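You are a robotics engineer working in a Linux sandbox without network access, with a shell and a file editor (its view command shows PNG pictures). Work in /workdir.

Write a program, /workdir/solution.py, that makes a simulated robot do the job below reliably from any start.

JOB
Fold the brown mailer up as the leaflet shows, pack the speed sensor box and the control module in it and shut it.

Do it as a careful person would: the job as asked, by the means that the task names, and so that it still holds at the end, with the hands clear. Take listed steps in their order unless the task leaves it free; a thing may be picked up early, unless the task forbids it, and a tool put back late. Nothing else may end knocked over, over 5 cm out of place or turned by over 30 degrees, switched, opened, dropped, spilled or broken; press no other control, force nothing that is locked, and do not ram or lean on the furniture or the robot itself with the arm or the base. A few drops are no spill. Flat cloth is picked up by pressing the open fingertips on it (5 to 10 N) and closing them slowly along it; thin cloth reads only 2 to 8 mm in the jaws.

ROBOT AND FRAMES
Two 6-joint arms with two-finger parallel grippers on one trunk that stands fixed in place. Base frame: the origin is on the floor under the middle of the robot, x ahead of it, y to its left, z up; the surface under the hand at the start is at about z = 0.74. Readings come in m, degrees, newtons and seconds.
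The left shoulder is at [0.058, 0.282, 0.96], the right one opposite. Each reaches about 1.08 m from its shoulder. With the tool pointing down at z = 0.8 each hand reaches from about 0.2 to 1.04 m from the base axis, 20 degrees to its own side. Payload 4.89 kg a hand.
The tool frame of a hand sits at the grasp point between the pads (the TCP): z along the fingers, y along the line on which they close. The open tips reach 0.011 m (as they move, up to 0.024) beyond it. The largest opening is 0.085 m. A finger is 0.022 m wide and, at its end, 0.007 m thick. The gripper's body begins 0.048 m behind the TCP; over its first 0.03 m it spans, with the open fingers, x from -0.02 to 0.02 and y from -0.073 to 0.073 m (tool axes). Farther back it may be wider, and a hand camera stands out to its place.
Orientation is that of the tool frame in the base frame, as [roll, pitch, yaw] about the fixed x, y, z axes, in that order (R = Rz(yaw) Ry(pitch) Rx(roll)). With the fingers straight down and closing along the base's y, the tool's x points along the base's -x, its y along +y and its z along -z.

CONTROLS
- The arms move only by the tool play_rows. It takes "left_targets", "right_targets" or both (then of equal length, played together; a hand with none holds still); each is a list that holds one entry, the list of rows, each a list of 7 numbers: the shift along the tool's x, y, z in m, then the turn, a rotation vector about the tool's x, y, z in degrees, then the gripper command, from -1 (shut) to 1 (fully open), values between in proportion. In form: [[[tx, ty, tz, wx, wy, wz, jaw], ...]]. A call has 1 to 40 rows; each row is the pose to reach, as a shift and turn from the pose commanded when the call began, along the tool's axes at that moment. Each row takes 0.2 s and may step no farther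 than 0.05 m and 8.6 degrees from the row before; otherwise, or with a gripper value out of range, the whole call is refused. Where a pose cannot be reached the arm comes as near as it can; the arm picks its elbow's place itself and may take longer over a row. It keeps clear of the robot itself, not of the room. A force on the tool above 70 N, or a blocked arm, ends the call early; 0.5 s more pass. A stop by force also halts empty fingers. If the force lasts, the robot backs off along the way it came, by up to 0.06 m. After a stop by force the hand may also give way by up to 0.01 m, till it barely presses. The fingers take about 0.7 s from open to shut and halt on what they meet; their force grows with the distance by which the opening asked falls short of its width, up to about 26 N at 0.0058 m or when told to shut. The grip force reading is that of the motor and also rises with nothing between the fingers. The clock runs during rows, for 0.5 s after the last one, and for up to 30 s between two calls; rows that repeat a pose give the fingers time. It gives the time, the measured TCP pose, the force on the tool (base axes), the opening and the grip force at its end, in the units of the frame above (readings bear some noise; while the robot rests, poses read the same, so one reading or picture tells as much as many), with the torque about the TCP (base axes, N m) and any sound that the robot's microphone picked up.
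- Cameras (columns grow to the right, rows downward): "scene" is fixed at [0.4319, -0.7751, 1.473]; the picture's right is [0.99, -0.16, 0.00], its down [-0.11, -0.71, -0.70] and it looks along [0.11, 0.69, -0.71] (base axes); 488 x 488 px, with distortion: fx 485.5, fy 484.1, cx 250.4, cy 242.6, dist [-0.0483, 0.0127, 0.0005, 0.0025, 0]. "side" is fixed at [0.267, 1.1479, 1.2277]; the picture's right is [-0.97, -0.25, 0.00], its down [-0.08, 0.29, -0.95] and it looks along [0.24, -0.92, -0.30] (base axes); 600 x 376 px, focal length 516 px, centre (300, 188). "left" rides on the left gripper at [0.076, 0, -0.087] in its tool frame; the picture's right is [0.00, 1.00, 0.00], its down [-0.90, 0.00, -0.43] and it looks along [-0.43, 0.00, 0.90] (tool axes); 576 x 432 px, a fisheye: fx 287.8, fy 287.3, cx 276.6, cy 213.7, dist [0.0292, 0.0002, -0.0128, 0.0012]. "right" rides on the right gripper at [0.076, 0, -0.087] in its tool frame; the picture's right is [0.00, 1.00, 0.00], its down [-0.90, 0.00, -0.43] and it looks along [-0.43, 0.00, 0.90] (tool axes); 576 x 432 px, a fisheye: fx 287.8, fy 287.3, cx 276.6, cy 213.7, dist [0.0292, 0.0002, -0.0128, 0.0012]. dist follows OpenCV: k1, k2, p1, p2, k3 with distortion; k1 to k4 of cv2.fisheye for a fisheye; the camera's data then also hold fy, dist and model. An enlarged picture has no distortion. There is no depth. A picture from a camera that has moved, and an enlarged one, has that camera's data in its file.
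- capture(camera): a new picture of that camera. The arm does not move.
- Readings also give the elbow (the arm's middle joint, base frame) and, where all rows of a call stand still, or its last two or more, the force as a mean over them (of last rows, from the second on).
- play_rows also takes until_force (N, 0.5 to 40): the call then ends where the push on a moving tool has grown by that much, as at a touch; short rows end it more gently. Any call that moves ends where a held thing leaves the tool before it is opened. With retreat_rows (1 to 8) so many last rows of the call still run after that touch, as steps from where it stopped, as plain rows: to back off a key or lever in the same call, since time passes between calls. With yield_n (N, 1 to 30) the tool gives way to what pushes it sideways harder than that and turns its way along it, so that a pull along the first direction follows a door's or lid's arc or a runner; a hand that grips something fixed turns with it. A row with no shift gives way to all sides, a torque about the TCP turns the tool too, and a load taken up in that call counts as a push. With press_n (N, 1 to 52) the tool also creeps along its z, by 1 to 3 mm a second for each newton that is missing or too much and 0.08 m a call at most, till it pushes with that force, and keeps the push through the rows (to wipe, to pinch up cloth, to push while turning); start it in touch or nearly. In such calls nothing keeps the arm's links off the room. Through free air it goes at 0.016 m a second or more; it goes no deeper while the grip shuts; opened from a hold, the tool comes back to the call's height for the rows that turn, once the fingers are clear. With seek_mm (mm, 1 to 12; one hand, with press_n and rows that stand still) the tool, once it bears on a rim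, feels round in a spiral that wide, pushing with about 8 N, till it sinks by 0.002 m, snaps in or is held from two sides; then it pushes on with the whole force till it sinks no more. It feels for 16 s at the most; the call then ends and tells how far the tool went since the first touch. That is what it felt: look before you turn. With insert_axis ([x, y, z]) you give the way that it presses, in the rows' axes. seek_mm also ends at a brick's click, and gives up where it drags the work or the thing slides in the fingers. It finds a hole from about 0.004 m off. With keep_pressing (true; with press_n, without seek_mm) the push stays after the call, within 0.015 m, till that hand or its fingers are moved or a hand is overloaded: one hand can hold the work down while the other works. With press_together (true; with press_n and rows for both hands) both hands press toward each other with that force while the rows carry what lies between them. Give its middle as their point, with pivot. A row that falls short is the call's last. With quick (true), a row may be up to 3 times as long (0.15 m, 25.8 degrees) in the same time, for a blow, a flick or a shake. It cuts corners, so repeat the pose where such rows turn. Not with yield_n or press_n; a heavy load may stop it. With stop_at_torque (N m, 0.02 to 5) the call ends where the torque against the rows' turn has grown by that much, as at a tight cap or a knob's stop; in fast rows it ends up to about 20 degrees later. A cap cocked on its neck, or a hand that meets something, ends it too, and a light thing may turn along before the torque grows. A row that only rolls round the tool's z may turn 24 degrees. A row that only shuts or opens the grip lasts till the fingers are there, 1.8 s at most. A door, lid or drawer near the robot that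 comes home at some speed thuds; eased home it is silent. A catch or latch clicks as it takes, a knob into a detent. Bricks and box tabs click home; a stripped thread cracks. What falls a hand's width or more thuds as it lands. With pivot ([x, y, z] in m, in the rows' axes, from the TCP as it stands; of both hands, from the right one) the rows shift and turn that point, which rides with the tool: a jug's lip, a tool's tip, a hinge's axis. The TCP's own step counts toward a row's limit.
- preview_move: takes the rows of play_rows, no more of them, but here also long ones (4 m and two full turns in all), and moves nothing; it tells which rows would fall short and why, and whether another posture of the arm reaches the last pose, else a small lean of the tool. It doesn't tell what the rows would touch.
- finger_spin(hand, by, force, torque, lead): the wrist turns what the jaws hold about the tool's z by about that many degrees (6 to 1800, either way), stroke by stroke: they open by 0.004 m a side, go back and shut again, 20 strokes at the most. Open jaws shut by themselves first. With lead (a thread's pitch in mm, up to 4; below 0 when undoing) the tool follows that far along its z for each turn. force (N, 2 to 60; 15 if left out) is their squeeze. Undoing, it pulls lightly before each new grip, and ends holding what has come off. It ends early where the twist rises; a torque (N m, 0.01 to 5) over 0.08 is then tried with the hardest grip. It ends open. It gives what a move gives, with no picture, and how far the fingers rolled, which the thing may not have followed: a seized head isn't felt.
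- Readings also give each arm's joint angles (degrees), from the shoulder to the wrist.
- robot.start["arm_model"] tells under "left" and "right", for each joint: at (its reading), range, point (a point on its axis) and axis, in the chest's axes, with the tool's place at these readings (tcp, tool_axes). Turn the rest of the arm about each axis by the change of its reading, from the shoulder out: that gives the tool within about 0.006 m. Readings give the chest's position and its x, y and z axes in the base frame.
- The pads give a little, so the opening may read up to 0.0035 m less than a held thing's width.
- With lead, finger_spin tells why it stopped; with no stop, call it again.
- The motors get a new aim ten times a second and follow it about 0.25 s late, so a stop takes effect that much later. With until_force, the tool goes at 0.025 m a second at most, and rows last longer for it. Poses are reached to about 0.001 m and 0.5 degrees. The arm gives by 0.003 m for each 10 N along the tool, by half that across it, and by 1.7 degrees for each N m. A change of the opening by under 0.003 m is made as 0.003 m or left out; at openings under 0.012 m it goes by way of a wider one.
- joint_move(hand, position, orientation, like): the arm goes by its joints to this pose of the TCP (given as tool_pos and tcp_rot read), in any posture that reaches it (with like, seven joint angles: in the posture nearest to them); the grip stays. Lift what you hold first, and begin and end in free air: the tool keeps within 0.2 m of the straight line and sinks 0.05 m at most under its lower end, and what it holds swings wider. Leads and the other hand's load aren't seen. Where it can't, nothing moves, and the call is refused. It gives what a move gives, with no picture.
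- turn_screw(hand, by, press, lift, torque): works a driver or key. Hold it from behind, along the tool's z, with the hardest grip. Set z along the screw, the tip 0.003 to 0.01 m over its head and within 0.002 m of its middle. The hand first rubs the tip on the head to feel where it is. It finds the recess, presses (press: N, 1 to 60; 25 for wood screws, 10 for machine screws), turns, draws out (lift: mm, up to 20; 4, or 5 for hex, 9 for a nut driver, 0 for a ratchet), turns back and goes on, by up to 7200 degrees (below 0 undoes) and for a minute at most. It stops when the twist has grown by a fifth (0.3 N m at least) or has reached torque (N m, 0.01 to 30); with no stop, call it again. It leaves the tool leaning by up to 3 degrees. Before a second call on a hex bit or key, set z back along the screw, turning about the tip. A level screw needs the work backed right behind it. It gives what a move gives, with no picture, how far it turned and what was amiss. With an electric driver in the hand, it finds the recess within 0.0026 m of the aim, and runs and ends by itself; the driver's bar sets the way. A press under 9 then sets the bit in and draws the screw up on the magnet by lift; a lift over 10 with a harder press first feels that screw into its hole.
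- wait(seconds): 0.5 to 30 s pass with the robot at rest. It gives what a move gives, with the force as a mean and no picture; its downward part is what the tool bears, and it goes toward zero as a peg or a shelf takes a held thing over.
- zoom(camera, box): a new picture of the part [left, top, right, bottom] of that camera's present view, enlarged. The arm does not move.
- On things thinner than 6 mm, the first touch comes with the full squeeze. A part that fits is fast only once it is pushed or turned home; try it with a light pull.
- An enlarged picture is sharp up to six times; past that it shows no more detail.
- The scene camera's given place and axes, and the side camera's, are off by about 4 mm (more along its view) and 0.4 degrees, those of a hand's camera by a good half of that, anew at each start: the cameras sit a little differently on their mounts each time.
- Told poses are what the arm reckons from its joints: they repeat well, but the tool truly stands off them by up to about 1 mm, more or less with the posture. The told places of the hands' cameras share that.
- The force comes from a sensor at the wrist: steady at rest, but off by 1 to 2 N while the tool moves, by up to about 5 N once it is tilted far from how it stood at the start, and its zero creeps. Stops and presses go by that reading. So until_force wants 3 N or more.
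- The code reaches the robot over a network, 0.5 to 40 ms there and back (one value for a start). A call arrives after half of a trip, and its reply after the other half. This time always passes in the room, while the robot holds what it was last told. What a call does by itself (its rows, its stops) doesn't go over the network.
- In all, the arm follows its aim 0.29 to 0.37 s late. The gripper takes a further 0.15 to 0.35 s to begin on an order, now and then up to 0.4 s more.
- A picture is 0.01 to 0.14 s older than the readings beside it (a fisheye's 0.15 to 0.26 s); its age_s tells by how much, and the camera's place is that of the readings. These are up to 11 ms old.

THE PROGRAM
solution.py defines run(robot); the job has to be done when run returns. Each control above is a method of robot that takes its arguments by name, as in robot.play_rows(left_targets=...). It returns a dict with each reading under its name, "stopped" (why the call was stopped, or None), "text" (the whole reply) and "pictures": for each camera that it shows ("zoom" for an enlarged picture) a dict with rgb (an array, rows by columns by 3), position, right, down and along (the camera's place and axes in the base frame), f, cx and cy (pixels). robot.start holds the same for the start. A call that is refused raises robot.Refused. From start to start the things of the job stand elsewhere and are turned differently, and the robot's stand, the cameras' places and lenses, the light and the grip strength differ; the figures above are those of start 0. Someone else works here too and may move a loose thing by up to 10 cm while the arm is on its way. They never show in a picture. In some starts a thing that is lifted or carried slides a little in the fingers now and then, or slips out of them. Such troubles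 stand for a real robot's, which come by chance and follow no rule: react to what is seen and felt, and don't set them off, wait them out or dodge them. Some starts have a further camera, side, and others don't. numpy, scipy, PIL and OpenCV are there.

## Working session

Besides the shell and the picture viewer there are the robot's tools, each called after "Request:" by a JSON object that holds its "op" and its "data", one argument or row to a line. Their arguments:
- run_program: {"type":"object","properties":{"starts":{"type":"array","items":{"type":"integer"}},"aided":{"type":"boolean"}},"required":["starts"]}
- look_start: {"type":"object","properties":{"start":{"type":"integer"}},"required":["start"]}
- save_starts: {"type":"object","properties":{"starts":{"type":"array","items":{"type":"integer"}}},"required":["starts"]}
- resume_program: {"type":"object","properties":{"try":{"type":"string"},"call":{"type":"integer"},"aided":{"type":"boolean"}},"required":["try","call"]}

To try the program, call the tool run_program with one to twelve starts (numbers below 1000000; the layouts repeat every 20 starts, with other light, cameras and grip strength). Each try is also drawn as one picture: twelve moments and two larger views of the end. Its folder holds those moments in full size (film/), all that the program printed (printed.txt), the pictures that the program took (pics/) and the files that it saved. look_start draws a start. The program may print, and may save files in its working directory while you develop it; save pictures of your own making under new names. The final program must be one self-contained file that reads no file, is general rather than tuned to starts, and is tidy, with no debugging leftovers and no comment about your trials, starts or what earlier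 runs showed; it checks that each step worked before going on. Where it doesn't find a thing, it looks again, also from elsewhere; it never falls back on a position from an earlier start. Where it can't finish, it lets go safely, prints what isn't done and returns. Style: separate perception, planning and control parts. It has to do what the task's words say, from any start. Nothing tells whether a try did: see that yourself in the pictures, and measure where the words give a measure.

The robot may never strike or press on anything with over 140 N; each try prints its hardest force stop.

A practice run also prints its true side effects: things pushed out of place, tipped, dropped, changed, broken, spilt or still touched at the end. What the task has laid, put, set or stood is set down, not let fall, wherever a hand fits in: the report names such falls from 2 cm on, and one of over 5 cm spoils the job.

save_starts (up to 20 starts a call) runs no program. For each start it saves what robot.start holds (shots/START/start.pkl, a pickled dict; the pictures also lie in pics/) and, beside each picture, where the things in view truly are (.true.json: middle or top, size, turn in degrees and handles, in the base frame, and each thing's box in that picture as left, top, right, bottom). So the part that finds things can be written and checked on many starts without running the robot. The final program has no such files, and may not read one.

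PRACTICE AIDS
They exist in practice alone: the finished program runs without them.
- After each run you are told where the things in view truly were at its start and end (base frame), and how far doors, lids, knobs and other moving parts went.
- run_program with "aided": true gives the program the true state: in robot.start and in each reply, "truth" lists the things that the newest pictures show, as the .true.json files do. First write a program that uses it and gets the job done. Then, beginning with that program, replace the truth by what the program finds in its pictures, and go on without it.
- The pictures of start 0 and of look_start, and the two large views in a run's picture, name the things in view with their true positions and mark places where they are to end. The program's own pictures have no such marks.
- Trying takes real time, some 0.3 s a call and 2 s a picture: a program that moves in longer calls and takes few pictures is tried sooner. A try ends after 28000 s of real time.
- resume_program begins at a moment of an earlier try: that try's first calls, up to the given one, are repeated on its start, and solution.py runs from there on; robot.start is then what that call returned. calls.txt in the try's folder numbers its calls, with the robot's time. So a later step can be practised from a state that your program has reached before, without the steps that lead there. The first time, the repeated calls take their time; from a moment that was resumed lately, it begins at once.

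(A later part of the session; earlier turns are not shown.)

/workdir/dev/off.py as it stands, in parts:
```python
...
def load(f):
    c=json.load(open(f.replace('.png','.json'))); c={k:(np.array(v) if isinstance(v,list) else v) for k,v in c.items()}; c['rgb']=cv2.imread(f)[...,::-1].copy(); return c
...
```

```bash
cd /workdir && cat dev/x.py dev/e1.py dev/e2.py dev/e4.py dev/e5.py
```

```text
def W(M, pose):
    p, R, gap = pose
    return (M(*(np.asarray(p, float) * MM)), M.R @ R, gap * MM)
class X(Rig):
    def mv(s,step=30,**k):
        kw={a:b for a,b in k.items() if a not in('left','right')}
        return s.go(**{h:[W(s.M,q) for q in k[h]] for h in('left','right') if h in k},step=step*MM,**kw)
    def fl(s,z=160,**k): return s.fly(**{h:W(s.M,q) for h,q in k.items()},z=.74+z*MM)
    def here(s,h):
        p,R,w=s.cmd[h]; return s.M.inv(p)/MM,s.M.R.T@R,w/MM
    def F(s,h): return np.round(s.M.R.T@s.r[h+'_wrist_force'],1)
    def hold(s,h,H,z=160,depth=11,force=45):
        s.fl(z=z,**{h:shifted(H,dz=50)}); s.mv(**{h:[shifted(H,dz=6)]},step=15); s.mv(**{h:[shifted(H,dz=-depth)]},step=3)
        f=s.F(h)[2]
        if f<force-4: s.mv(**{h:[shifted(H,dz=-depth*force/max(f,20))]},step=3)
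        print('hold',h,s.F(h))
    def unhold(s,h):
        H=s.here(h); s.mv(**{h:[shifted(H,dz=16)]},step=4); s.mv(**{h:[shifted(H,dz=80)]})
    def peek(s,tag='',h=None,names=None,at=(0,0,30),size=300,cams=('side',)):
        s.T={k:v for k,v in s.T.items() if k=='brown mailer'}
        for c in cams: s.zoom_at(c,s.M(*(A(*at)*MM)),size*MM)
        a=s.ang(); m=s.T.get('brown mailer',{})
        print(tag,s.F(h) if h else '',' '.join(f'{k}={v}' for k,v in a.items() if (abs(v)>1 if names is None else k in names)),'|',m.get('centre'),m.get('yaw'),m.get('tilt'))
    def refit(s):
        m=s.T['brown mailer']; s.M=Frame([m['centre'][0],m['centre'][1],.74],m['yaw'])
    def real(s,h): return s.M.inv(s.pose(h)[0])/MM
    def pry(s,h,name,L,along,cam,top,sq,log=(),at=(0,0,30),cams=('side',)):
        P=lambda a,q: pry(name,L-q,along,cam,a); out=crease({},name)[1]
        s.fl(**{h:shifted(P(0,-8),dz=30)}); s.mv(**{h:[shifted(P(0,-8),dz=5)]},step=12); s.mv(**{h:[shifted(P(0,-8),dz=-3)]},step=2)
        dz=(s.real(h)-P(0,-8)[0])[2]; f=s.F(h)
        s.mv(**{h:[shifted(P(0,-8),dz=dz-2.5),shifted(P(0,4),dz=dz-2.5)]},step=2)
        de=(s.real(h)-P(0,0)[0])@out; print('probe',round(dz,1),f,round(de,1),s.F(h))
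        Q=lambda a: shifted(P(a,sq),*(de*out+UP*(dz-2.5*max(0,1-a/5))))
        s.mv(**{h:[Q(0)]}); print(s.F(h))
        pa=0
        for b in(*log,top):
            s.mv(**{h:[Q(a) for a in steps(pa,b,5)[1:]]}); pa=b; s.peek(b,h,at=at,size=400,cams=cams)
        s.mv(**{h:[shifted(Q(top),*(out*k+UP*k*.3)) for k in(5,10,20,30)]}); s.peek('rel',h,at=at,size=400,cams=cams)
    def refit(s,cams=('side','scene')):
        s.T={}
        for c in cams: s.zoom_at(c,s.M(0,0,.02),.45)
        P=[];Q=[]
        for k,q in(('brown mailer',(0,0)),('left outer wall',(-88,0)),('right outer wall',(88,0)),('back wall',(0,51.5)),('front wall',(0,-51.5))):
            if k in s.T: P.append(s.T[k].get('pivot',s.T[k]['centre'])[:2]); Q.append(q)
        P=np.array(P)@[1,1j]; Q=np.array(Q)*MM@[1,1j]; r=((P-P.mean())*np.conj(Q-Q.mean())).sum(); r/=abs(r); o=P.mean()-r*Q.mean()
        s.M=Frame([o.real,o.imag,.74],np.degrees(np.angle(r))); print('frame',s.M.o,round(s.M.yaw,1))
    def park(s,h):
        k=1 if h=='right' else -1
        return (A(260*k,-40,200),attitude(0,0,-90),0)
    def overfold(s,h,name,P,a,goal):
        for i in range(4):
            got=angle_at_tip(name,(s.real(h),s.M.R.T@s.pose(h)[1],0)); s.peek(f'cmd {a:.0f} got {got}',h,names=('front','back','lid','R'+name+'ear'),cams=('side','scene'),size=400)
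            if got>goal-1.5 or a>185: break
            b=a+min(15,(goal-got)*1.1); s.mv(**{h:[P(x) for x in steps(a,b,3)[1:]]}); a=b
        s.mv(**{h:[P(x) for x in steps(a,108,5)]})

def run(robot):
    g=X(robot); g.M=Frame([.411,.009,.74],-91)
    try: exp(g)
    except Abort: print('ABORT'); g.peek('abort',cams=('side','scene'),size=400)
BOTH=('side','scene')
def exp(g):
    g.refit()
    g.hold('left',hold_for_lift(),depth=8,force=32)
    path=lift_lid_path(108); q=path[0][0]
    g.fl(right=shifted(q,du=25,dz=25),z=120); g.mv(right=[shifted(q,du=22,dz=3),shifted(q,du=18)],step=5)
    g.mv(right=[p for p,a in path],step=15); g.peek('lift','right',cams=BOTH,size=400)
    g.mv(right=[p for p,a in path[::-1] if a['back']>=45]); g.mv(right=[shifted(g.here('right'),du=90,dv=20,dz=10)]); g.refit()
    g.unhold('left'); g.hold('left',hold_on_base(),z=90)
    q=on_front(0); g.fl(right=shifted(q,dv=-12,dz=30),z=190); g.mv(right=[shifted(q,dv=-10),q],step=5)
    g.mv(right=[on_front(a) for a in steps(0,150,4)]); g.overfold('right','front',on_front,150,160)
    g.mv(right=[on_front(a) for a in steps(108,75,5)]); g.mv(right=[shifted(g.here('right'),dv=-10,dz=60)]); g.unhold('left')
    g.fl(right=g.park('right'),z=220); g.refit(); g.peek('front done',cams=BOTH,size=400)
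    g.hold('left',hold_on_flap(),depth=10,z=120)
    q=on_back(42)
    g.fl(right=shifted(q,du=220,dv=30,dz=20),z=200); g.mv(right=[shifted(q,du=60,dv=40,dz=10),q])
    g.mv(right=[on_back(a) for a in np.r_[steps(42,88,4),steps(90,108,2),steps(112,150,4)]]); g.overfold('right','back',on_back,150,160)
    q=g.here('right'); g.mv(right=[shifted(q,dv=70,dz=10)]);
    g.unhold('left'); g.fl(left=g.park('left'),right=g.park('right'),z=260); g.refit(); g.peek('end',cams=BOTH,size=400)
BOTH=('side','scene')
def other(h): return 'left' if h=='right' else 'right'
def pinch(g,h):
    m=lambda q: mirror(q,1 if h=='left' else -1)
    H=hold_on_front(36); up=-H[1][:,2]
    g.fl(z=150,**{h:m(shifted(H,*(up*70)))}); g.mv(**{h:[m(H),m(hold_on_front(0)),m(hold_on_front(0))]},step=12)
    print('pinch',g.F(h),g.r[h+'_gripper_width'])
def unpinch(g,h):
    m=lambda q: mirror(q,1 if h=='left' else -1)
    H=hold_on_front(36); up=-H[1][:,2]
    g.mv(**{h:[m(H),m(H),m(H),m(shifted(H,*(up*80)))]},step=20)
def ears(g,h):
    m=lambda q: mirror(q,1 if h=='right' else -1); t='R' if h=='right' else 'L'
    for back in(True,False):
        P=ear_path(back); q=P[0][0]; names=('front','back',t+'frontear',t+'backear'); at=(80 if h=='right' else -80,0,30)
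        g.fl(z=190,**{h:m(shifted(q,du=40 if back else 0,dv=10 if back else -10,dz=40))}); g.mv(**{h:[m(q)]},step=15)
        for lo,hi in((-99,45),(45,100),(100,200)):
            g.mv(**{h:[m(p) for p,a in P if lo<a<=hi]},step=15); g.peek(f'ear {hi}',h,names=names,cams=BOTH,size=300,at=at)
        g.mv(**{h:[m(p) for p,a in P[::-1] if a>62]}); q=g.here(h)
        g.mv(**{h:[shifted(q,*(-q[1][:,2]*70))]}); g.peek('rel',h,names=names,cams=BOTH,size=300,at=at)

def side(g,h):
    m=lambda q: mirror(q,1 if h=='right' else -1); t='R' if h=='right' else 'L'
    P=side_path(); q=P[0][0]; names=('front','back',t+'frontear',t+'backear',t+'outer',t+'walltop',t+'inner'); at=(110 if h=='right' else -110,0,40)
    pk=lambda tag: g.peek(f'{tag} w={g.r[h+"_gripper_width"]}',h,names=names,cams=BOTH,size=300,at=at)
    g.fl(z=150,**{h:m(shifted(q,du=20,dz=40))}); g.mv(**{h:[m(shifted(q,du=15,dz=6))]},step=15); g.mv(**{h:[m(q)]},step=5)
    g.mv(**{h:[m(p) for p,a in P]},step=15); pk('rolled')
    g.mv(**{h:[m(on_ridge(28,15,82)),m(on_ridge(38,13,70))]},step=8,turn=5); g.mv(**{h:[m(on_ridge(38,13,54))]},step=3); pk('ridge')
    g.mv(**{h:[m(on_ridge(38,0,54))]}); g.mv(**{h:[m(on_ridge(38,0,43))]},step=2); pk('press')
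    g.mv(**{h:[m(on_ridge(38,0,62))]},step=4); g.mv(**{h:[m(on_ridge(38,30,62))]}); p,R,w=g.here(h); g.mv(**{h:[(p-R[:,2]*90,R,30)]}); pk('rel')
def upright(g,h):
    m=lambda q: mirror(q,1 if h=='right' else -1); q=on_lid(62)
    g.fl(z=170,**{h:m(shifted(q,du=150))}); g.mv(**{h:[m(q)]}); g.mv(**{h:[m(on_lid(a)) for a in steps(66,98,5)]}); g.peek('up',h,names=('back','lid'),cams=BOTH)
    g.mv(**{h:[m(on_lid(78)),m(shifted(on_lid(78),du=150))]}); g.peek('up rel',h,names=('back','lid'),cams=BOTH)
def lid_back(g):
    q=under_lid(12); pk=lambda t: g.peek(t,'right',names=('lid','tuckflap'),cams=BOTH,size=400)
    g.fl(z=150,right=shifted(q,du=110,dz=20)); g.mv(right=[q]); g.mv(right=[under_lid(a) for a in steps(12,-86,6)]); pk('bent')
    g.mv(right=[under_lid(a) for a in steps(-80,-25,8)]); g.mv(right=[shifted(under_lid(-25),du=110,dz=20)]); pk('rel')
def pack(g,h,name,w,z):
    t=g.T0[name]; c=g.M.inv(A(*t['centre']))/MM; yaw=t['yaw']-g.M.yaw; end=180 if h=='left' else 0
    cam=(yaw-end+90)%180-90+end; print(name,t['size'],c.round(),cam)
    q=over_item(c,cam,w,18); o=(q[0],q[1],80); s=(q[0],q[1],w-5)
    g.fl(z=150,**{h:shifted(o,dz=40)}); g.mv(**{h:[o]},step=12); g.mv(**{h:[s]}); print('grip',g.r[h+'_gripper_width'],g.r[h+'_gripper_force'])
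    q=over_item((0,-5),end,w,z); s=(q[0],q[1],w-5)
    g.fl(z=170,**{h:shifted(s,dz=70)}); g.mv(**{h:[s]},step=12); print('in',g.F(h),g.r[h+'_gripper_width'])
    o=(q[0],q[1],w+5); g.mv(**{h:[o]}); g.mv(**{h:[shifted(o,dz=90)]},step=20); g.fl(z=200,**{h:g.park(h)})
def exp(g):
    g.refit(); g.cap('scene'); g.cap('side'); g.T0=dict(g.T)
    pinch(g,'left'); lid_back(g); unpinch(g,'left'); g.fl(left=g.park('left'),right=g.park('right'),z=200); g.refit()
    pack(g,'left','speed sensor box',46,31); pack(g,'right','control module',50,41); g.peek('end',cams=BOTH,size=400)
def wings(g,L):
    ml=lambda q:mirror(q,-1); names=('lid','tuckflap','Rlidwing','Llidwing')
    pk=lambda t,h: g.peek(f"{t} {g.r['left_gripper_width']} {g.r['right_gripper_width']}",h,names=names,cams=BOTH,size=400,at=(0,50,80))
    out=lambda q,d: shifted(q,*(-q[1][:,2]*d))
    H=hold_on_lid_side(L,44); P=wing_path(L)
    g.fl(z=200,left=ml(out(H,100)),right=out(P[0][0],70)); g.mv(left=[ml(H),ml(hold_on_lid_side(L,0))],step=15); pk('pinch','left')
    for h,m in(('right',lambda q:q),('left',ml)):
        g.mv(**{h:[m(P[0][0])]},step=20)
        g.mv(**{h:[m(p) for p,a in P if a<95]}); pk('90',h)
        g.mv(**{h:[m(p) for p,a in P if a>=95]}); pk('150',h)
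        g.mv(**{h:[m(hold_on_lid_side(L,6,1.5)),m(hold_on_lid_side(L,0,1.5))]},step=4); pk('sq',h)
        if h=='right':
            g.mv(left=[ml(H)]); g.mv(left=[ml(out(H,85)),ml(out(P[0][0],60))])
    g.mv(right=[p for p,a in P[::-1] if a>70]); g.mv(right=[out(g.here('right'),80)]); pk('rel','right')
    q=on_tuck(L,5); g.fl(z=220,right=out(q,40)); g.mv(right=[on_tuck(L,a) for a in steps(5,122,7)]); pk('tuck','right')
    g.mv(right=[on_tuck(L,a) for a in steps(115,40,10)]); g.mv(right=[shifted(g.here('right'),du=100,dz=30)]); pk('rel','right')
    g.mv(left=[ml(p) for p,a in P[::-1] if a>70]); g.mv(left=[out(g.here('left'),80)]); pk('rel','left')
def shut(g):
    names=('lid','tuckflap','Rlidwing','Llidwing')
    pk=lambda t: g.peek(f"{t} {g.F('left')} {g.r['right_gripper_width']}",'right',names=names,cams=BOTH,size=400,at=(0,20,60))
    g.hold('left',hold_on_side(),z=200,depth=8,force=24)
    P=shut_path(); g.fl(z=240,right=shifted(P[0][0],dz=70)); g.mv(right=[P[0][0]],step=20); lo=1
    for hi in(13,20,24,28,30,35):
        g.mv(right=[p for p,a in P[lo:hi]]); lo=hi; pk(f"{P[hi-1][1]['lid']:.0f} {P[hi-1][1]['tuck']:.0f}")
    g.mv(right=[shifted(P[-1][0],dz=-4)],step=2); pk('press')
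    g.mv(right=[shifted(P[-1][0],dz=70)],step=10); pk('rel'); g.unhold('left')
    g.fl(left=g.park('left'),right=g.park('right'),z=220); g.robot.wait(seconds=5); pk('end')
def exp(g):
    g.refit(); wings(g,-41); g.refit(); shut(g)
```

```bash
cd /workdir && for r in 021 022 025 026 029 030 031 032 033 034 035; do echo "=== $r"; sed -n '/^def exp/,$p' runs/${r}_start0/solution.py | tail -22; done; cat dev/off.py tr.py mont.py dev/chk.py dev/t1.py
```

```text
=== 021
=== 022
=== 025
def exp(g):
    g.refit()
    g.hold('left',hold_for_lift(),depth=8,force=32)
    path=lift_lid_path(108); q=path[0][0]
    g.fl(right=shifted(q,du=25,dz=25),z=120); g.mv(right=[shifted(q,du=22,dz=3),shifted(q,du=18)],step=5)
    g.mv(right=[p for p,a in path],step=15); g.peek('lift','right',cams=BOTH,size=400)
    g.mv(right=[p for p,a in path[::-1] if a['back']>=45]); g.mv(right=[shifted(g.here('right'),du=90,dv=20,dz=10)]); g.refit()
    g.unhold('left'); g.hold('left',hold_on_base(),z=90)
    q=on_front(0); g.fl(right=shifted(q,dv=-12,dz=30),z=190); g.mv(right=[shifted(q,dv=-10),q],step=5)
    g.mv(right=[on_front(a) for a in steps(0,150,4)]); g.overfold('right','front',on_front,150,160)
    g.mv(right=[on_front(a) for a in steps(108,75,5)]); g.mv(right=[shifted(g.here('right'),dv=-10,dz=60)]); g.unhold('left')
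    g.fl(right=g.park('right'),z=220); g.refit(); g.peek('front done',cams=BOTH,size=400)
    g.hold('left',hold_on_flap(),depth=10,z=120)
    q=on_back(42)
    g.fl(right=shifted(q,du=220,dv=30,dz=20),z=200); g.mv(right=[shifted(q,du=60,dv=40,dz=10),q])
    g.mv(right=[on_back(a) for a in np.r_[steps(42,88,4),steps(90,108,2),steps(112,150,4)]]); g.overfold('right','back',on_back,150,160)
    q=g.here('right'); g.mv(right=[shifted(q,dv=70,dz=10)]);
    g.unhold('left'); g.fl(left=g.park('left'),right=g.park('right'),z=260); g.refit(); g.peek('end',cams=BOTH,size=400)
=== 026
def exp(g):
    g.refit()
    pinch(g,'left'); ears(g,'right'); unpinch(g,'left'); g.fl(left=g.park('left'),right=g.park('right'),z=220); g.refit()
    pinch(g,'right'); ears(g,'left'); g.fl(left=g.park('left'),z=220); g.refit(); g.peek('end',cams=BOTH,size=400)
=== 029
def exp(g):
    g.refit(); upright(g,'left'); side(g,'left')
=== 030
def exp(g):
    g.refit(); upright(g,'left'); side(g,'left')
=== 031
def exp(g):
    g.M=Frame([0.4107,0.01,0.74],-88.7); h='left'; t='L'; m=lambda q: mirror(q,-1)
    names=('front','back',t+'outer',t+'walltop',t+'inner'); at=(-110,0,40)
    g.mv(left=[m(on_ridge(25,15,85)),m(on_ridge(38,13,72))],step=8,turn=5)
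    for z in(72,67,63,59,55,51):
        g.mv(left=[m(on_ridge(38,13,z))],step=2); g.peek(f'z {z} {(g.real(h)-g.here(h)[0]).round(1)} w={g.r[h+"_gripper_width"]}',h,names=names,cams=BOTH,size=300,at=at)
    g.mv(left=[m(on_ridge(38,0,51))]*2); g.peek(f'sq w={g.r[h+"_gripper_width"]}',h,names=names,cams=BOTH,size=300,at=at)
    g.mv(left=[m(on_ridge(38,30,51))]*2); p,R,w=g.here(h); g.mv(left=[(p-R[:,2]*90,R,30)]); g.peek('rel',h,names=names,cams=BOTH,size=300,at=at)
=== 032
def exp(g):
    g.M=Frame([0.4107,0.01,0.74],-88.7); h='left'; t='L'; m=lambda q: mirror(q,-1)
    names=('front','back',t+'outer',t+'walltop',t+'inner'); at=(-110,0,40)
    p,R,w=g.here(h); print(p)
    for d,w in((0,0),(3,0),(6,0),(9,0),(12,0)):
        g.mv(left=[(p-UP*d,R,w)],step=2); g.peek(f'd {d} {(g.real(h)-p).round(1)} w={g.r[h+"_gripper_width"]}',h,names=names,cams=BOTH,size=300,at=at)
    g.mv(left=[(p,R,0),(p+UP*10,R,0)],step=3); g.peek(f'up w={g.r[h+"_gripper_width"]}',h,names=names,cams=BOTH,size=300,at=at)
    g.mv(left=[(p+UP*10,R,30)]*2); p,R,w=g.here(h); g.mv(left=[(p-R[:,2]*90,R,30)]); g.peek('rel',h,names=names,cams=BOTH,size=300,at=at)
=== 033
def exp(g):
    g.refit(); g.fl(left=g.park('left'),z=200); unpinch(g,'right'); g.fl(right=g.park('right'),z=200); g.refit()
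    pinch(g,'left'); side(g,'right'); unpinch(g,'left'); g.fl(left=g.park('left'),right=g.park('right'),z=220); g.refit(); g.peek('end',cams=BOTH,size=400)
=== 034
def exp(g):
    g.refit(); g.cap('scene'); g.cap('side'); g.T0=dict(g.T)
    pinch(g,'left'); lid_back(g); unpinch(g,'left'); g.fl(left=g.park('left'),right=g.park('right'),z=200); g.refit()
    pack(g,'left','speed sensor box',46,31); pack(g,'right','control module',50,41); g.peek('end',cams=BOTH,size=400)
=== 035
def exp(g):
    g.refit(); wings(g,-41); g.refit(); shut(g)
import sys; sys.path.insert(0,'/workdir/dev')
from lib import *
import json
def load(f):
    c=json.load(open(f.replace('.png','.json'))); c={k:(np.array(v) if isinstance(v,list) else v) for k,v in c.items()}; c['rgb']=cv2.imread(f)[...,::-1].copy(); return c
def ortho(c,org,eu,ev,ur,vr,res):
    u=np.arange(ur[0],ur[1],res); v=np.arange(vr[1],vr[0],-res)
    U,V=np.meshgrid(u,v); P=org+U[...,None]*eu+V[...,None]*ev
    px=project(c,P).astype(np.float32)
    return cv2.remap(c['rgb'],px[...,0],px[...,1],cv2.INTER_CUBIC)[...,::-1].copy()
def grid(im,ur,vr,res,st=0.01):
    o=im.copy()
    for k in range(int(np.ceil(ur[0]/st)),int(ur[1]/st)+1):
        x=int(round((k*st-ur[0])/res)); cv2.line(o,(x,0),(x,im.shape[0]),(255,0,0) if k%5 else (0,0,255),1)
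        if k%2==0: cv2.putText(im,str(int(round(k*st*1000))),(x-10,12),0,0.4,(0,255,255),1);cv2.putText(o,str(int(round(k*st*1000))),(x-10,12),0,0.4,(0,255,255),1)
    for k in range(int(np.ceil(vr[0]/st)),int(vr[1]/st)+1):
        y=int(round((vr[1]-k*st)/res)); cv2.line(o,(0,y),(im.shape[1],y),(255,0,0) if k%5 else (0,0,255),1)
        if k%2==0: cv2.putText(im,str(int(round(k*st*1000))),(0,y+4),0,0.4,(0,255,255),1);cv2.putText(o,str(int(round(k*st*1000))),(0,y+4),0,0.4,(0,255,255),1)
    return cv2.addWeighted(im,.8,o,.2,0)
import json,glob
def truth(i):
    d={}
    for f in sorted(glob.glob(f'shots/{i}/pics/*.true.json')):
        for t in json.load(open(f))['things']:
            d[t['name'].replace('brown mailer ','')]=t
    return d
import sys,cv2,numpy as np
def mont(files,out,cols=3,w=None):
    ims=[cv2.imread(f) if isinstance(f,str) else f for f in files]
    if w: ims=[cv2.resize(i,(w,int(i.shape[0]*w/i.shape[1])),interpolation=cv2.INTER_AREA if w<i.shape[1] else cv2.INTER_CUBIC) for i in ims]
    H=max(i.shape[0] for i in ims);W=max(i.shape[1] for i in ims)
    rows=(len(ims)+cols-1)//cols
    M=np.zeros((rows*H,cols*W,3),np.uint8)
    for k,i in enumerate(ims):
        M[k//cols*H:k//cols*H+i.shape[0],k%cols*W:k%cols*W+i.shape[1]]=i
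        if isinstance(files[k],str): cv2.putText(M,files[k].split('/')[-1][:-4],(k%cols*W+3,k//cols*H+14),0,0.5,(0,255,255),1)
    cv2.imwrite(out,M)
if __name__=='__main__':
    mont(sys.argv[4:],sys.argv[1],int(sys.argv[2]),int(sys.argv[3]) or None)
"""offline clearance checker; all in mm, blank frame"""
import sys; sys.path.insert(0,'/workdir/dev')
from lib import *
exec(open('/workdir/dev/geo.py').read())
import pickle, functools
from scipy.spatial import cKDTree
def boxpts(c,h,R=np.eye(3),st=3.):
    ax=[np.linspace(-a,a,max(2,int(2*a/st)+2)) for a in h]; G=np.stack(np.meshgrid(*ax,indexing='ij'),-1).reshape(-1,3)
    G=G[(np.abs(np.abs(G)-np.array(h))<1e-6).any(1)]; return G@R.T+c
def link(a,b,hx,hw):
    d=A(0,b[0]-a[0],b[1]-a[1]); L=np.linalg.norm(d); d/=L
    return boxpts(A(0,(a[0]+b[0])/2,(a[1]+b[1])/2),(hx,hw,L/2+hw*.7),np.column_stack([A(1,0,0),np.cross(d,A(1,0,0)),d]))
@functools.lru_cache(None)
def hand(g):
    e=tip_reach(g); h=g/2; P={}
    pad=boxpts(A(0,h+3.5,e-18.75),(11,3.5,18.75),st=2); q=np.stack([np.abs(pad[:,0])-6.5,pad[:,2]-(e-4.5)],1); pad=pad[~((q>0).all(1)&(np.linalg.norm(q,axis=1)>4.5))]
    pb=(np.interp(g,[0,46,85],[56.5,64,66]),np.interp(g,[0,46,85],[-63,-74,-88]))
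    f={'pad':pad,'fback':boxpts(A(0,h+9.75,e-22),(7,2.75,15),st=2),'knuckle':np.vstack([link((h+7,e-43),(h+25.5,e-48.5),14.5,6)]),
       'coupler':np.vstack([link((h+25.5,e-48.5),pb,16,6.5),link(pb,(30,-82),6,6)]),'link':link((h+7,e-45),(12.7,-76),18,6)}
    for k,v in f.items(): P[k+'+']=v; P[k+'-']=v*A(1,-1,1)
    P['palm']=np.vstack([boxpts(A(0,0,-58),(15,24,10)),boxpts(A(0,0,-86),(15,42,18))])
    P['body']=np.array([(39*cs(a),39*sn(a),z) for a in range(0,360,6) for z in range(-200,-102,4)]+[(r*cs(a),r*sn(a),-103) for a in range(0,360,10) for r in(20,28,34)])
    P['cam']=np.vstack([boxpts(A(82,0,-99),(13.5,13,13.5),Ry(-25)),boxpts(A(56,0,-114),(20,5,4),Ry(-27))])
    P['block']=boxpts(A(-42,0,-102),(12,20,19))
    names=np.concatenate([[k]*len(v) for k,v in P.items()]); return np.vstack(list(P.values())),names
AM=pickle.load(open('/workdir/shots/0/start.pkl','rb'))['arm_model']; J=[0,1,3,4,5,6]
def fk(h,q):
    m=AM[h]; R=np.eye(3); t=A(0,0,.96); pts=[];axs=[];Ts=[]
    for j,a in zip(J,q):
        p=np.array(m['point'][j]); ax=np.array(m['axis'][j]); pts.append(R@p+t); axs.append(R@ax)
        Q=Rax(ax,a-m['at'][j]); t=t+R@(p-Q@p); R=R@Q
    return R@np.array(m['tcp'])+t,R@np.array(m['tool_axes']).T,np.array(pts),np.array(axs)
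def ik(h,p,R,q):
    q=np.array(q,float)
    for i in range(100):
        c,Q,P,X=fk(h,q); e=np.r_[p-c,Rot.from_matrix(R@Q.T).as_rotvec()*.3]
        if np.linalg.norm(e)<1e-4: break
        Jm=np.vstack([np.cross(X,c-P).T,X.T*.3]); d=np.linalg.solve(Jm.T@Jm+1e-4*np.eye(6),Jm.T@e); q+=np.degrees(d)*min(1,.2/np.abs(d).max())
    return q,np.linalg.norm(e)
def q0(h): return np.array(AM[h]['at'])[J]
def caps(h,q):
    c,Q,P,X=fk(h,q); w=c-.242*Q[:,2]; ax=X[1]*(1 if h=='left' else -1); ax=unit(P[0]-P[1])
    return {'upper':(P[1],P[2]-ax*.131,.058),'elbow':(P[2]-ax*.15,P[2]+ax*.02,.06),'fore':(P[2],P[3],.045),'w1':(P[3]+ax*.02,P[4],.045),
            'w2':(P[4]+unit(P[4]-w)*.02,w,.042),'w3':(w-Q[:,2]*.02,w+Q[:,2]*.06,.042)}
def segpts(a,b,n=12): return a+(b-a)*np.linspace(0,1,n)[:,None]
def polysd(poly,P):
    a=np.array(poly,float); b=np.roll(a,-1,0); d=b-a; r=P[:,None]-a; t=np.clip((r*d).sum(-1)/(d*d).sum(-1),0,1); dist=np.linalg.norm(r-t[...,None]*d,axis=-1).min(1)
    c=((a[:,1]>P[:,None,1])!=(b[:,1]>P[:,None,1]))&(P[:,None,0]<a[:,0]+(P[:,None,1]-a[:,1])*d[:,0]/np.where(d[:,1]==0,1e-9,d[:,1]))
    return np.where(c.sum(1)%2==1,-dist,dist)
def check(steps,x0=.40,edge=None,y0=0,lim=6,yaw=-90,leaf=.45,tag=''):
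    """steps: list of (left pose|None, right pose|None, angles); pose=(p mm,R,gap) in blank frame"""
    edge=x0-.085 if edge is None else edge
    M=Frame([x0,y0,.74],yaw); Q={h:q0(h) for h in AM}; worst={}; jr={h:[] for h in AM}
    def rec(k,d,i):
        if k not in worst or d<worst[k][0]: worst[k]=(d,i)
    for i,(l,r,ang) in enumerate(steps):
        F=fold(ang); C={};W={}
        for h,s in(('left',l),('right',r)):
            if s is None: continue
            p,R,g=s; pts,nm=hand(int(round(g))); X=pts@R.T+p; W[h]=(X,nm)
            Q[h],e=ik(h,M(*(p*MM)),M.R@R,Q[h]); jr[h].append(Q[h].copy())
            if e>1e-3: rec(h+' IK',-e*1000,i)
            C[h]=caps(h,Q[h]); B=X*MM@M.R.T+M.o
            on=B[:,0]>edge
            if on.any(): k=np.where(on,X[:,2],1e9).argmin(); rec(f'{h[0]}.{nm[k]}|table',X[k,2],i)
            d=np.hypot(np.maximum(B[:,0]-.17,0),np.maximum(B[:,2]-.8,0))*1000; k=d.argmin(); rec(f'{h[0]}.{nm[k]}|beam',d[k]-20,i)
            ld=lambda B:np.where(B[:,2]<1.02,((edge+leaf-B[:,0])*.808+(B[:,2]-.74)*.589)*1000,1e3)
            d=ld(B); k=d.argmin(); rec(f'{h[0]}.{nm[k]}|leaflet',d[k]-10,i)
            for n,(a,b,rad) in C[h].items():
                S=segpts(a,b); rec(f'{h[0]}.{n}|table',(S[:,2].min()-.74-rad)*1000-10,i); rec(f'{h[0]}.{n}|leaflet',ld(S).min()-rad*1000-10,i)
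                if n!='upper': rec(f'{h[0]}.{n}|beam',(np.hypot(np.maximum(S[:,0]-.17,0),np.maximum(S[:,2]-.8,0)).min()-rad)*1000-20,i)
            for n,(T,t) in F.items():
                L=(X-t)@T; near=np.abs(L[:,2])<lim+2
                if near.any():
                    sd=polysd(PANELS[n][3],L[near,:2]); dz=np.abs(L[near,2])-1.5
                    d=np.where((sd<0)&(dz<0),np.maximum(sd,dz),np.hypot(np.maximum(sd,0),np.maximum(dz,0)))
                    for part in set(nm[near][d<lim]): rec(f'{h[0]}.{part}|{n}',d[nm[near]==part].min(),i)
                for m,(a,b,rad) in C[h].items():
                    L=((segpts(a,b)-M.o)@M.R/MM-t)@T; rec(f'{h[0]}.{m}|{n}',np.hypot(np.maximum(polysd(PANELS[n][3],L[:,:2]),0),L[:,2]).min()-rad*1000,i)
        if len(W)==2:
            d,k=cKDTree(W['left'][0]).query(W['right'][0],distance_upper_bound=40); j=d.argmin()
            if d[j]<40: rec(f"l.{W['left'][1][k[j]]}|r.{W['right'][1][j]}",d[j]-20,i)
            for n,(a,b,ra) in C['left'].items():
                for m,(c,d,rb) in C['right'].items(): rec(f'l.{n}|r.{m}',(np.linalg.norm(segpts(a,b)[:,None]-segpts(c,d),axis=-1).min()-ra-rb)*1000-25,i)
            for h,o in(('left','right'),('right','left')):
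                B=W[o][0][::7]*MM@M.R.T+M.o
                for n,(a,b,ra) in C[h].items(): rec(f'{h[0]}.{n}|{o[0]}.hand',(np.linalg.norm(segpts(a,b)[:,None]-B,axis=-1).min()-ra)*1000-25,i)
    print(tag,'x0',x0,' '.join(f'{k}:{d:.0f}@{i}' for k,(d,i) in sorted(worst.items()) if d<lim))
    for h in AM:
        if jr[h]:
            a=np.array(jr[h]); rg=np.array(AM[h]['range'])[J]; bad=(a.min(0)<rg[:,0]+6)|(a.max(0)>rg[:,1]-6)
            if bad.any() or np.abs(a[:,4]).min()<15 or np.abs(np.diff(a,axis=0)).max(initial=0)>40: print('   joints',h,a.min(0).round(),a.max(0).round())
def draw(steps,out,views=((1,2,0),(0,2,1),(0,1,2))):
    rows=[]
    for l,r,ang in steps:
        ims=[]
        for a,b,c in views:
            im=np.full((340,500,3),255,np.uint8); pr=lambda X:np.c_[250+X[:,a]-(50 if a==1 else 0),(320 if b==2 else 220)-X[:,b]].astype(np.int32)
            for s,col in((l,(200,80,0)),(r,(0,0,200))):
                if s is None: continue
                X=pr(hand(int(round(s[2])))[0]@s[1].T+s[0]); X=X[(X[:,0]>=0)&(X[:,0]<500)&(X[:,1]>=0)&(X[:,1]<340)]; im[X[:,1],X[:,0]]=col
            for n,(T,t) in fold(ang).items(): cv2.polylines(im,[pr(np.c_[np.array(PANELS[n][3]),np.zeros(len(PANELS[n][3]))]@T.T+t)],True,(0,130,0),1)
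            ims.append(im)
        rows.append(np.hstack(ims))
    cv2.imwrite(out,np.vstack(rows))
def clear(pose,ang,skip=(),F=None,sub=5):
    """least clearance (mm) of a hand to panels and table; skip = set of (part prefix, panel)"""
    p,R,g=pose; pts,nm=hand(int(round(g))); pts=pts[::sub]; nm=nm[::sub]; X=pts@R.T+p; best=(99,'')
    tipmask=np.char.startswith(nm,'pad')|np.char.startswith(nm,'fback')
    z=X[~tipmask,2].min()
    if z<best[0]: best=(z,'table')
    for n,(T,t) in (F or fold(ang)).items():
        L=(X-t)@T; near=np.abs(L[:,2])<min(best[0],25)+2
        if n in skip: near&=~tipmask
        if near.any():
            sd=polysd(PANELS[n][3],L[near,:2]); dz=np.abs(L[near,2])-1.5
            d=np.where((sd<0)&(dz<0),sd,np.hypot(np.maximum(sd,0),np.maximum(dz,0))); k=d.argmin()
            if d[k]<best[0]: best=(d[k],nm[near][k]+'|'+n)
    return best
from chk import *
exec(open('/workdir/dev/plan.py').read())
L=-30; B={**BOX,'lid':L,'tuck':31}; ml=lambda q:mirror(q,-1)
for x0 in(.345,.545):
    check([(hold_on_front(3),under_lid(a),{**B,'lid':min(a,2)}) for a in steps(12,-68,8)],x0,tag='back',lim=0.5)
    check([(hold_on_side(),p,{**a,'lid':max(L,a['lid']),'Rwing':95,'Lwing':95}) for p,a in shut_path()],x0,tag='shut',lim=3)
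for w,top in((50,21+12),(54,21+12),(46,39)):
  for v in(-8,-4,0):
    check([(None,over_item((0,v),0,w,top),B)],.4,tag=f'pack {w} {v}',lim=4)
P=shut_path(); print([(round(a['lid']),*p[0][1:].round().astype(int).tolist(),round(p[2])) for p,a in P[11:]])
```

```bash
cd /workdir && ls shots/3 shots/3/pics; python3 -c "
import json
d=json.load(open('shots/3/pics/000_scene.true.json'))
for t in (d if isinstance(d,list) else d.get('things',d)): print(t)
"; cat shots/3/pics/000_left.json; ls runs runs/035_start0 runs/035_start0/pics | head -80
```

```text
shots/3:
pics
start.pkl

shots/3/pics:
000_left.json
000_left.png
000_left.true.json
000_right.json
000_right.png
000_right.true.json
000_scene.json
000_scene.png
000_scene.true.json
000_side.json
000_side.png
000_side.true.json
{'name': 'brown mailer', 'centre': [0.479, -0.133, 0.741], 'size': [0.176, 0.103, 0.003], 'yaw': -9.0, 'tilt': 0, 'foot_top_z': [0.74, 0.743], 'box': [157, 278, 256, 339]}
{'name': 'speed sensor box', 'centre': [0.424, 0.299, 0.749], 'size': [0.1, 0.046, 0.018], 'yaw': 138.0, 'tilt': 0, 'foot_top_z': [0.74, 0.758], 'box': [65, 221, 109, 237]}
{'name': 'brown mailer inside', 'top': [0.479, -0.129, 0.743], 'size': [0.132, 0.076], 'yaw': -9.0}
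{'name': 'control module', 'centre': [0.499, -0.314, 0.749], 'size': [0.089, 0.05, 0.018], 'yaw': 153.0, 'tilt': 0, 'foot_top_z': [0.74, 0.758], 'box': [250, 332, 303, 364]}
{'name': 'brown mailer tuck flap', 'centre': [0.517, 0.101, 0.741], 'handles': [[0.52, 0.12, 0.741]], 'moves': 'turns', 'axis': [0.99, -0.16, 0.0], 'pivot': [0.512, 0.075, 0.741], 'now': -0.0, 'shut_open': [90.0, 0.0], 'box': [130, 238, 192, 266]}
{'name': 'brown mailer lid', 'centre': [0.504, 0.026, 0.741], 'moves': 'turns', 'axis': [0.99, -0.16, 0.0], 'pivot': [0.496, -0.023, 0.741], 'now': -0.0, 'shut_open': [90.0, 0.0], 'box': [133, 245, 213, 289]}
{'name': 'brown mailer right lid wing', 'centre': [0.602, 0.01, 0.741], 'handles': [[0.625, 0.017, 0.741]], 'moves': 'turns', 'axis': [-0.16, -0.99, 0.0], 'pivot': [0.58, 0.012, 0.741], 'now': 0.0, 'shut_open': [90.0, 0.0], 'box': [195, 243, 222, 266]}
{'name': 'brown mailer left lid wing', 'centre': [0.407, 0.042, 0.741], 'handles': [[0.388, 0.055, 0.741]], 'moves': 'turns', 'axis': [0.16, 0.99, 0.0], 'pivot': [0.428, 0.037, 0.741], 'now': 0.0, 'shut_open': [90.0, 0.0], 'box': [116, 267, 150, 291]}
{'name': 'brown mailer back wall', 'centre': [0.492, -0.053, 0.741], 'moves': 'turns', 'axis': [0.99, -0.16, 0.0], 'pivot': [0.487, -0.083, 0.741], 'now': -0.0, 'shut_open': [90.0, 0.0], 'box': [148, 265, 229, 307]}
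{'name': 'brown mailer right back ear', 'centre': [0.598, -0.071, 0.741], 'handles': [[0.614, -0.078, 0.741]], 'moves': 'turns', 'axis': [-0.16, -0.99, 0.0], 'pivot': [0.576, -0.066, 0.741], 'now': 0.0, 'shut_open': [90.0, 0.0], 'box': [217, 262, 246, 278]}
{'name': 'brown mailer left back ear', 'centre': [0.385, -0.037, 0.741], 'handles': [[0.368, -0.038, 0.741]], 'moves': 'turns', 'axis': [0.16, 0.99, 0.0], 'pivot': [0.408, -0.039, 0.741], 'now': 0.0, 'shut_open': [90.0, 0.0], 'box': [129, 291, 158, 315]}
{'name': 'brown mailer right front ear', 'centre': [0.572, -0.23, 0.741], 'handles': [[0.589, -0.228, 0.741]], 'moves': 'turns', 'axis': [-0.16, -0.99, 0.0], 'pivot': [0.549, -0.228, 0.741], 'now': -0.0, 'shut_open': [90.0, 0.0], 'box': [256, 299, 286, 322]}
{'name': 'crew four box', 'centre': [0.99, -0.5, 0.82], 'size': [0.24, 0.14, 0.16], 'yaw': -82.0, 'tilt': 0, 'foot_top_z': [0.74, 0.9], 'box': [430, 194, 507, 310]}
{'name': 'brown mailer front wall', 'centre': [0.466, -0.214, 0.741], 'moves': 'turns', 'axis': [-0.99, 0.16, 0.0], 'pivot': [0.471, -0.184, 0.741], 'now': 0.0, 'shut_open': [90.0, 0.0], 'box': [180, 305, 273, 360]}
{'name': 'brown mailer right inner wall', 'centre': [0.661, -0.163, 0.741], 'handles': [[0.682, -0.166, 0.741]], 'moves': 'turns', 'axis': [-0.16, -0.99, 0.0], 'pivot': [0.632, -0.158, 0.741], 'now': -0.0, 'shut_open': [90.0, 0.0], 'box': [257, 261, 302, 293]}
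{'name': 'brown mailer right wall top', 'centre': [0.629, -0.158, 0.741], 'moves': 'turns', 'axis': [-0.16, -0.99, 0.0], 'pivot': [0.625, -0.157, 0.741], 'now': -0.0, 'shut_open': [90.0, 0.0], 'box': [255, 269, 282, 294]}
{"position": [0.4567, 0.1765, 1.1035], "right": [0.002, 1.0, 0.0009], "down": [0.903, -0.0021, 0.4298], "along": [0.4298, -0.0, -0.903], "f": 287.8, "cx": 276.6, "cy": 213.7, "fy": 287.3, "dist": [0.0292, 0.0002, -0.0128, 0.0012], "model": "fisheye", "age_s": 0.217}runs:
002_start3
003_start0
004_start0
005_start0
006_start0
007_start0
008_start0
009_start0
010_start0
011_start0
012_start0
013_start0
014_start0
015_start0
016_start0
017_start0
018_start0
019_start0
020_start0
021_start0
022_start0
023_start0
024_start0
025_start0
026_start0
027_start0
028_start0
029_start0
030_start0
031_start0
032_start0
033_start0
034_start0
035_start0

runs/035_start0:
calls.txt
film
film.png
pics
printed.txt
solution.py

runs/035_start0/pics:
576_zoom.json
576_zoom.png
577_side.json
577_side.png
578_zoom.json
578_zoom.png
579_scene.json
579_scene.png
580_zoom.json
580_zoom.png
583_side.json
583_side.png
584_zoom.json
584_zoom.png
585_scene.json
585_scene.png
586_zoom.json
586_zoom.png
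589_side.json
589_side.png
590_zoom.json
590_zoom.png
591_scene.json
591_scene.png
592_zoom.json
592_zoom.png
594_side.json
594_side.png
595_zoom.json
595_zoom.png
596_scene.json
596_scene.png
597_zoom.json
597_zoom.png
599_side.json
```

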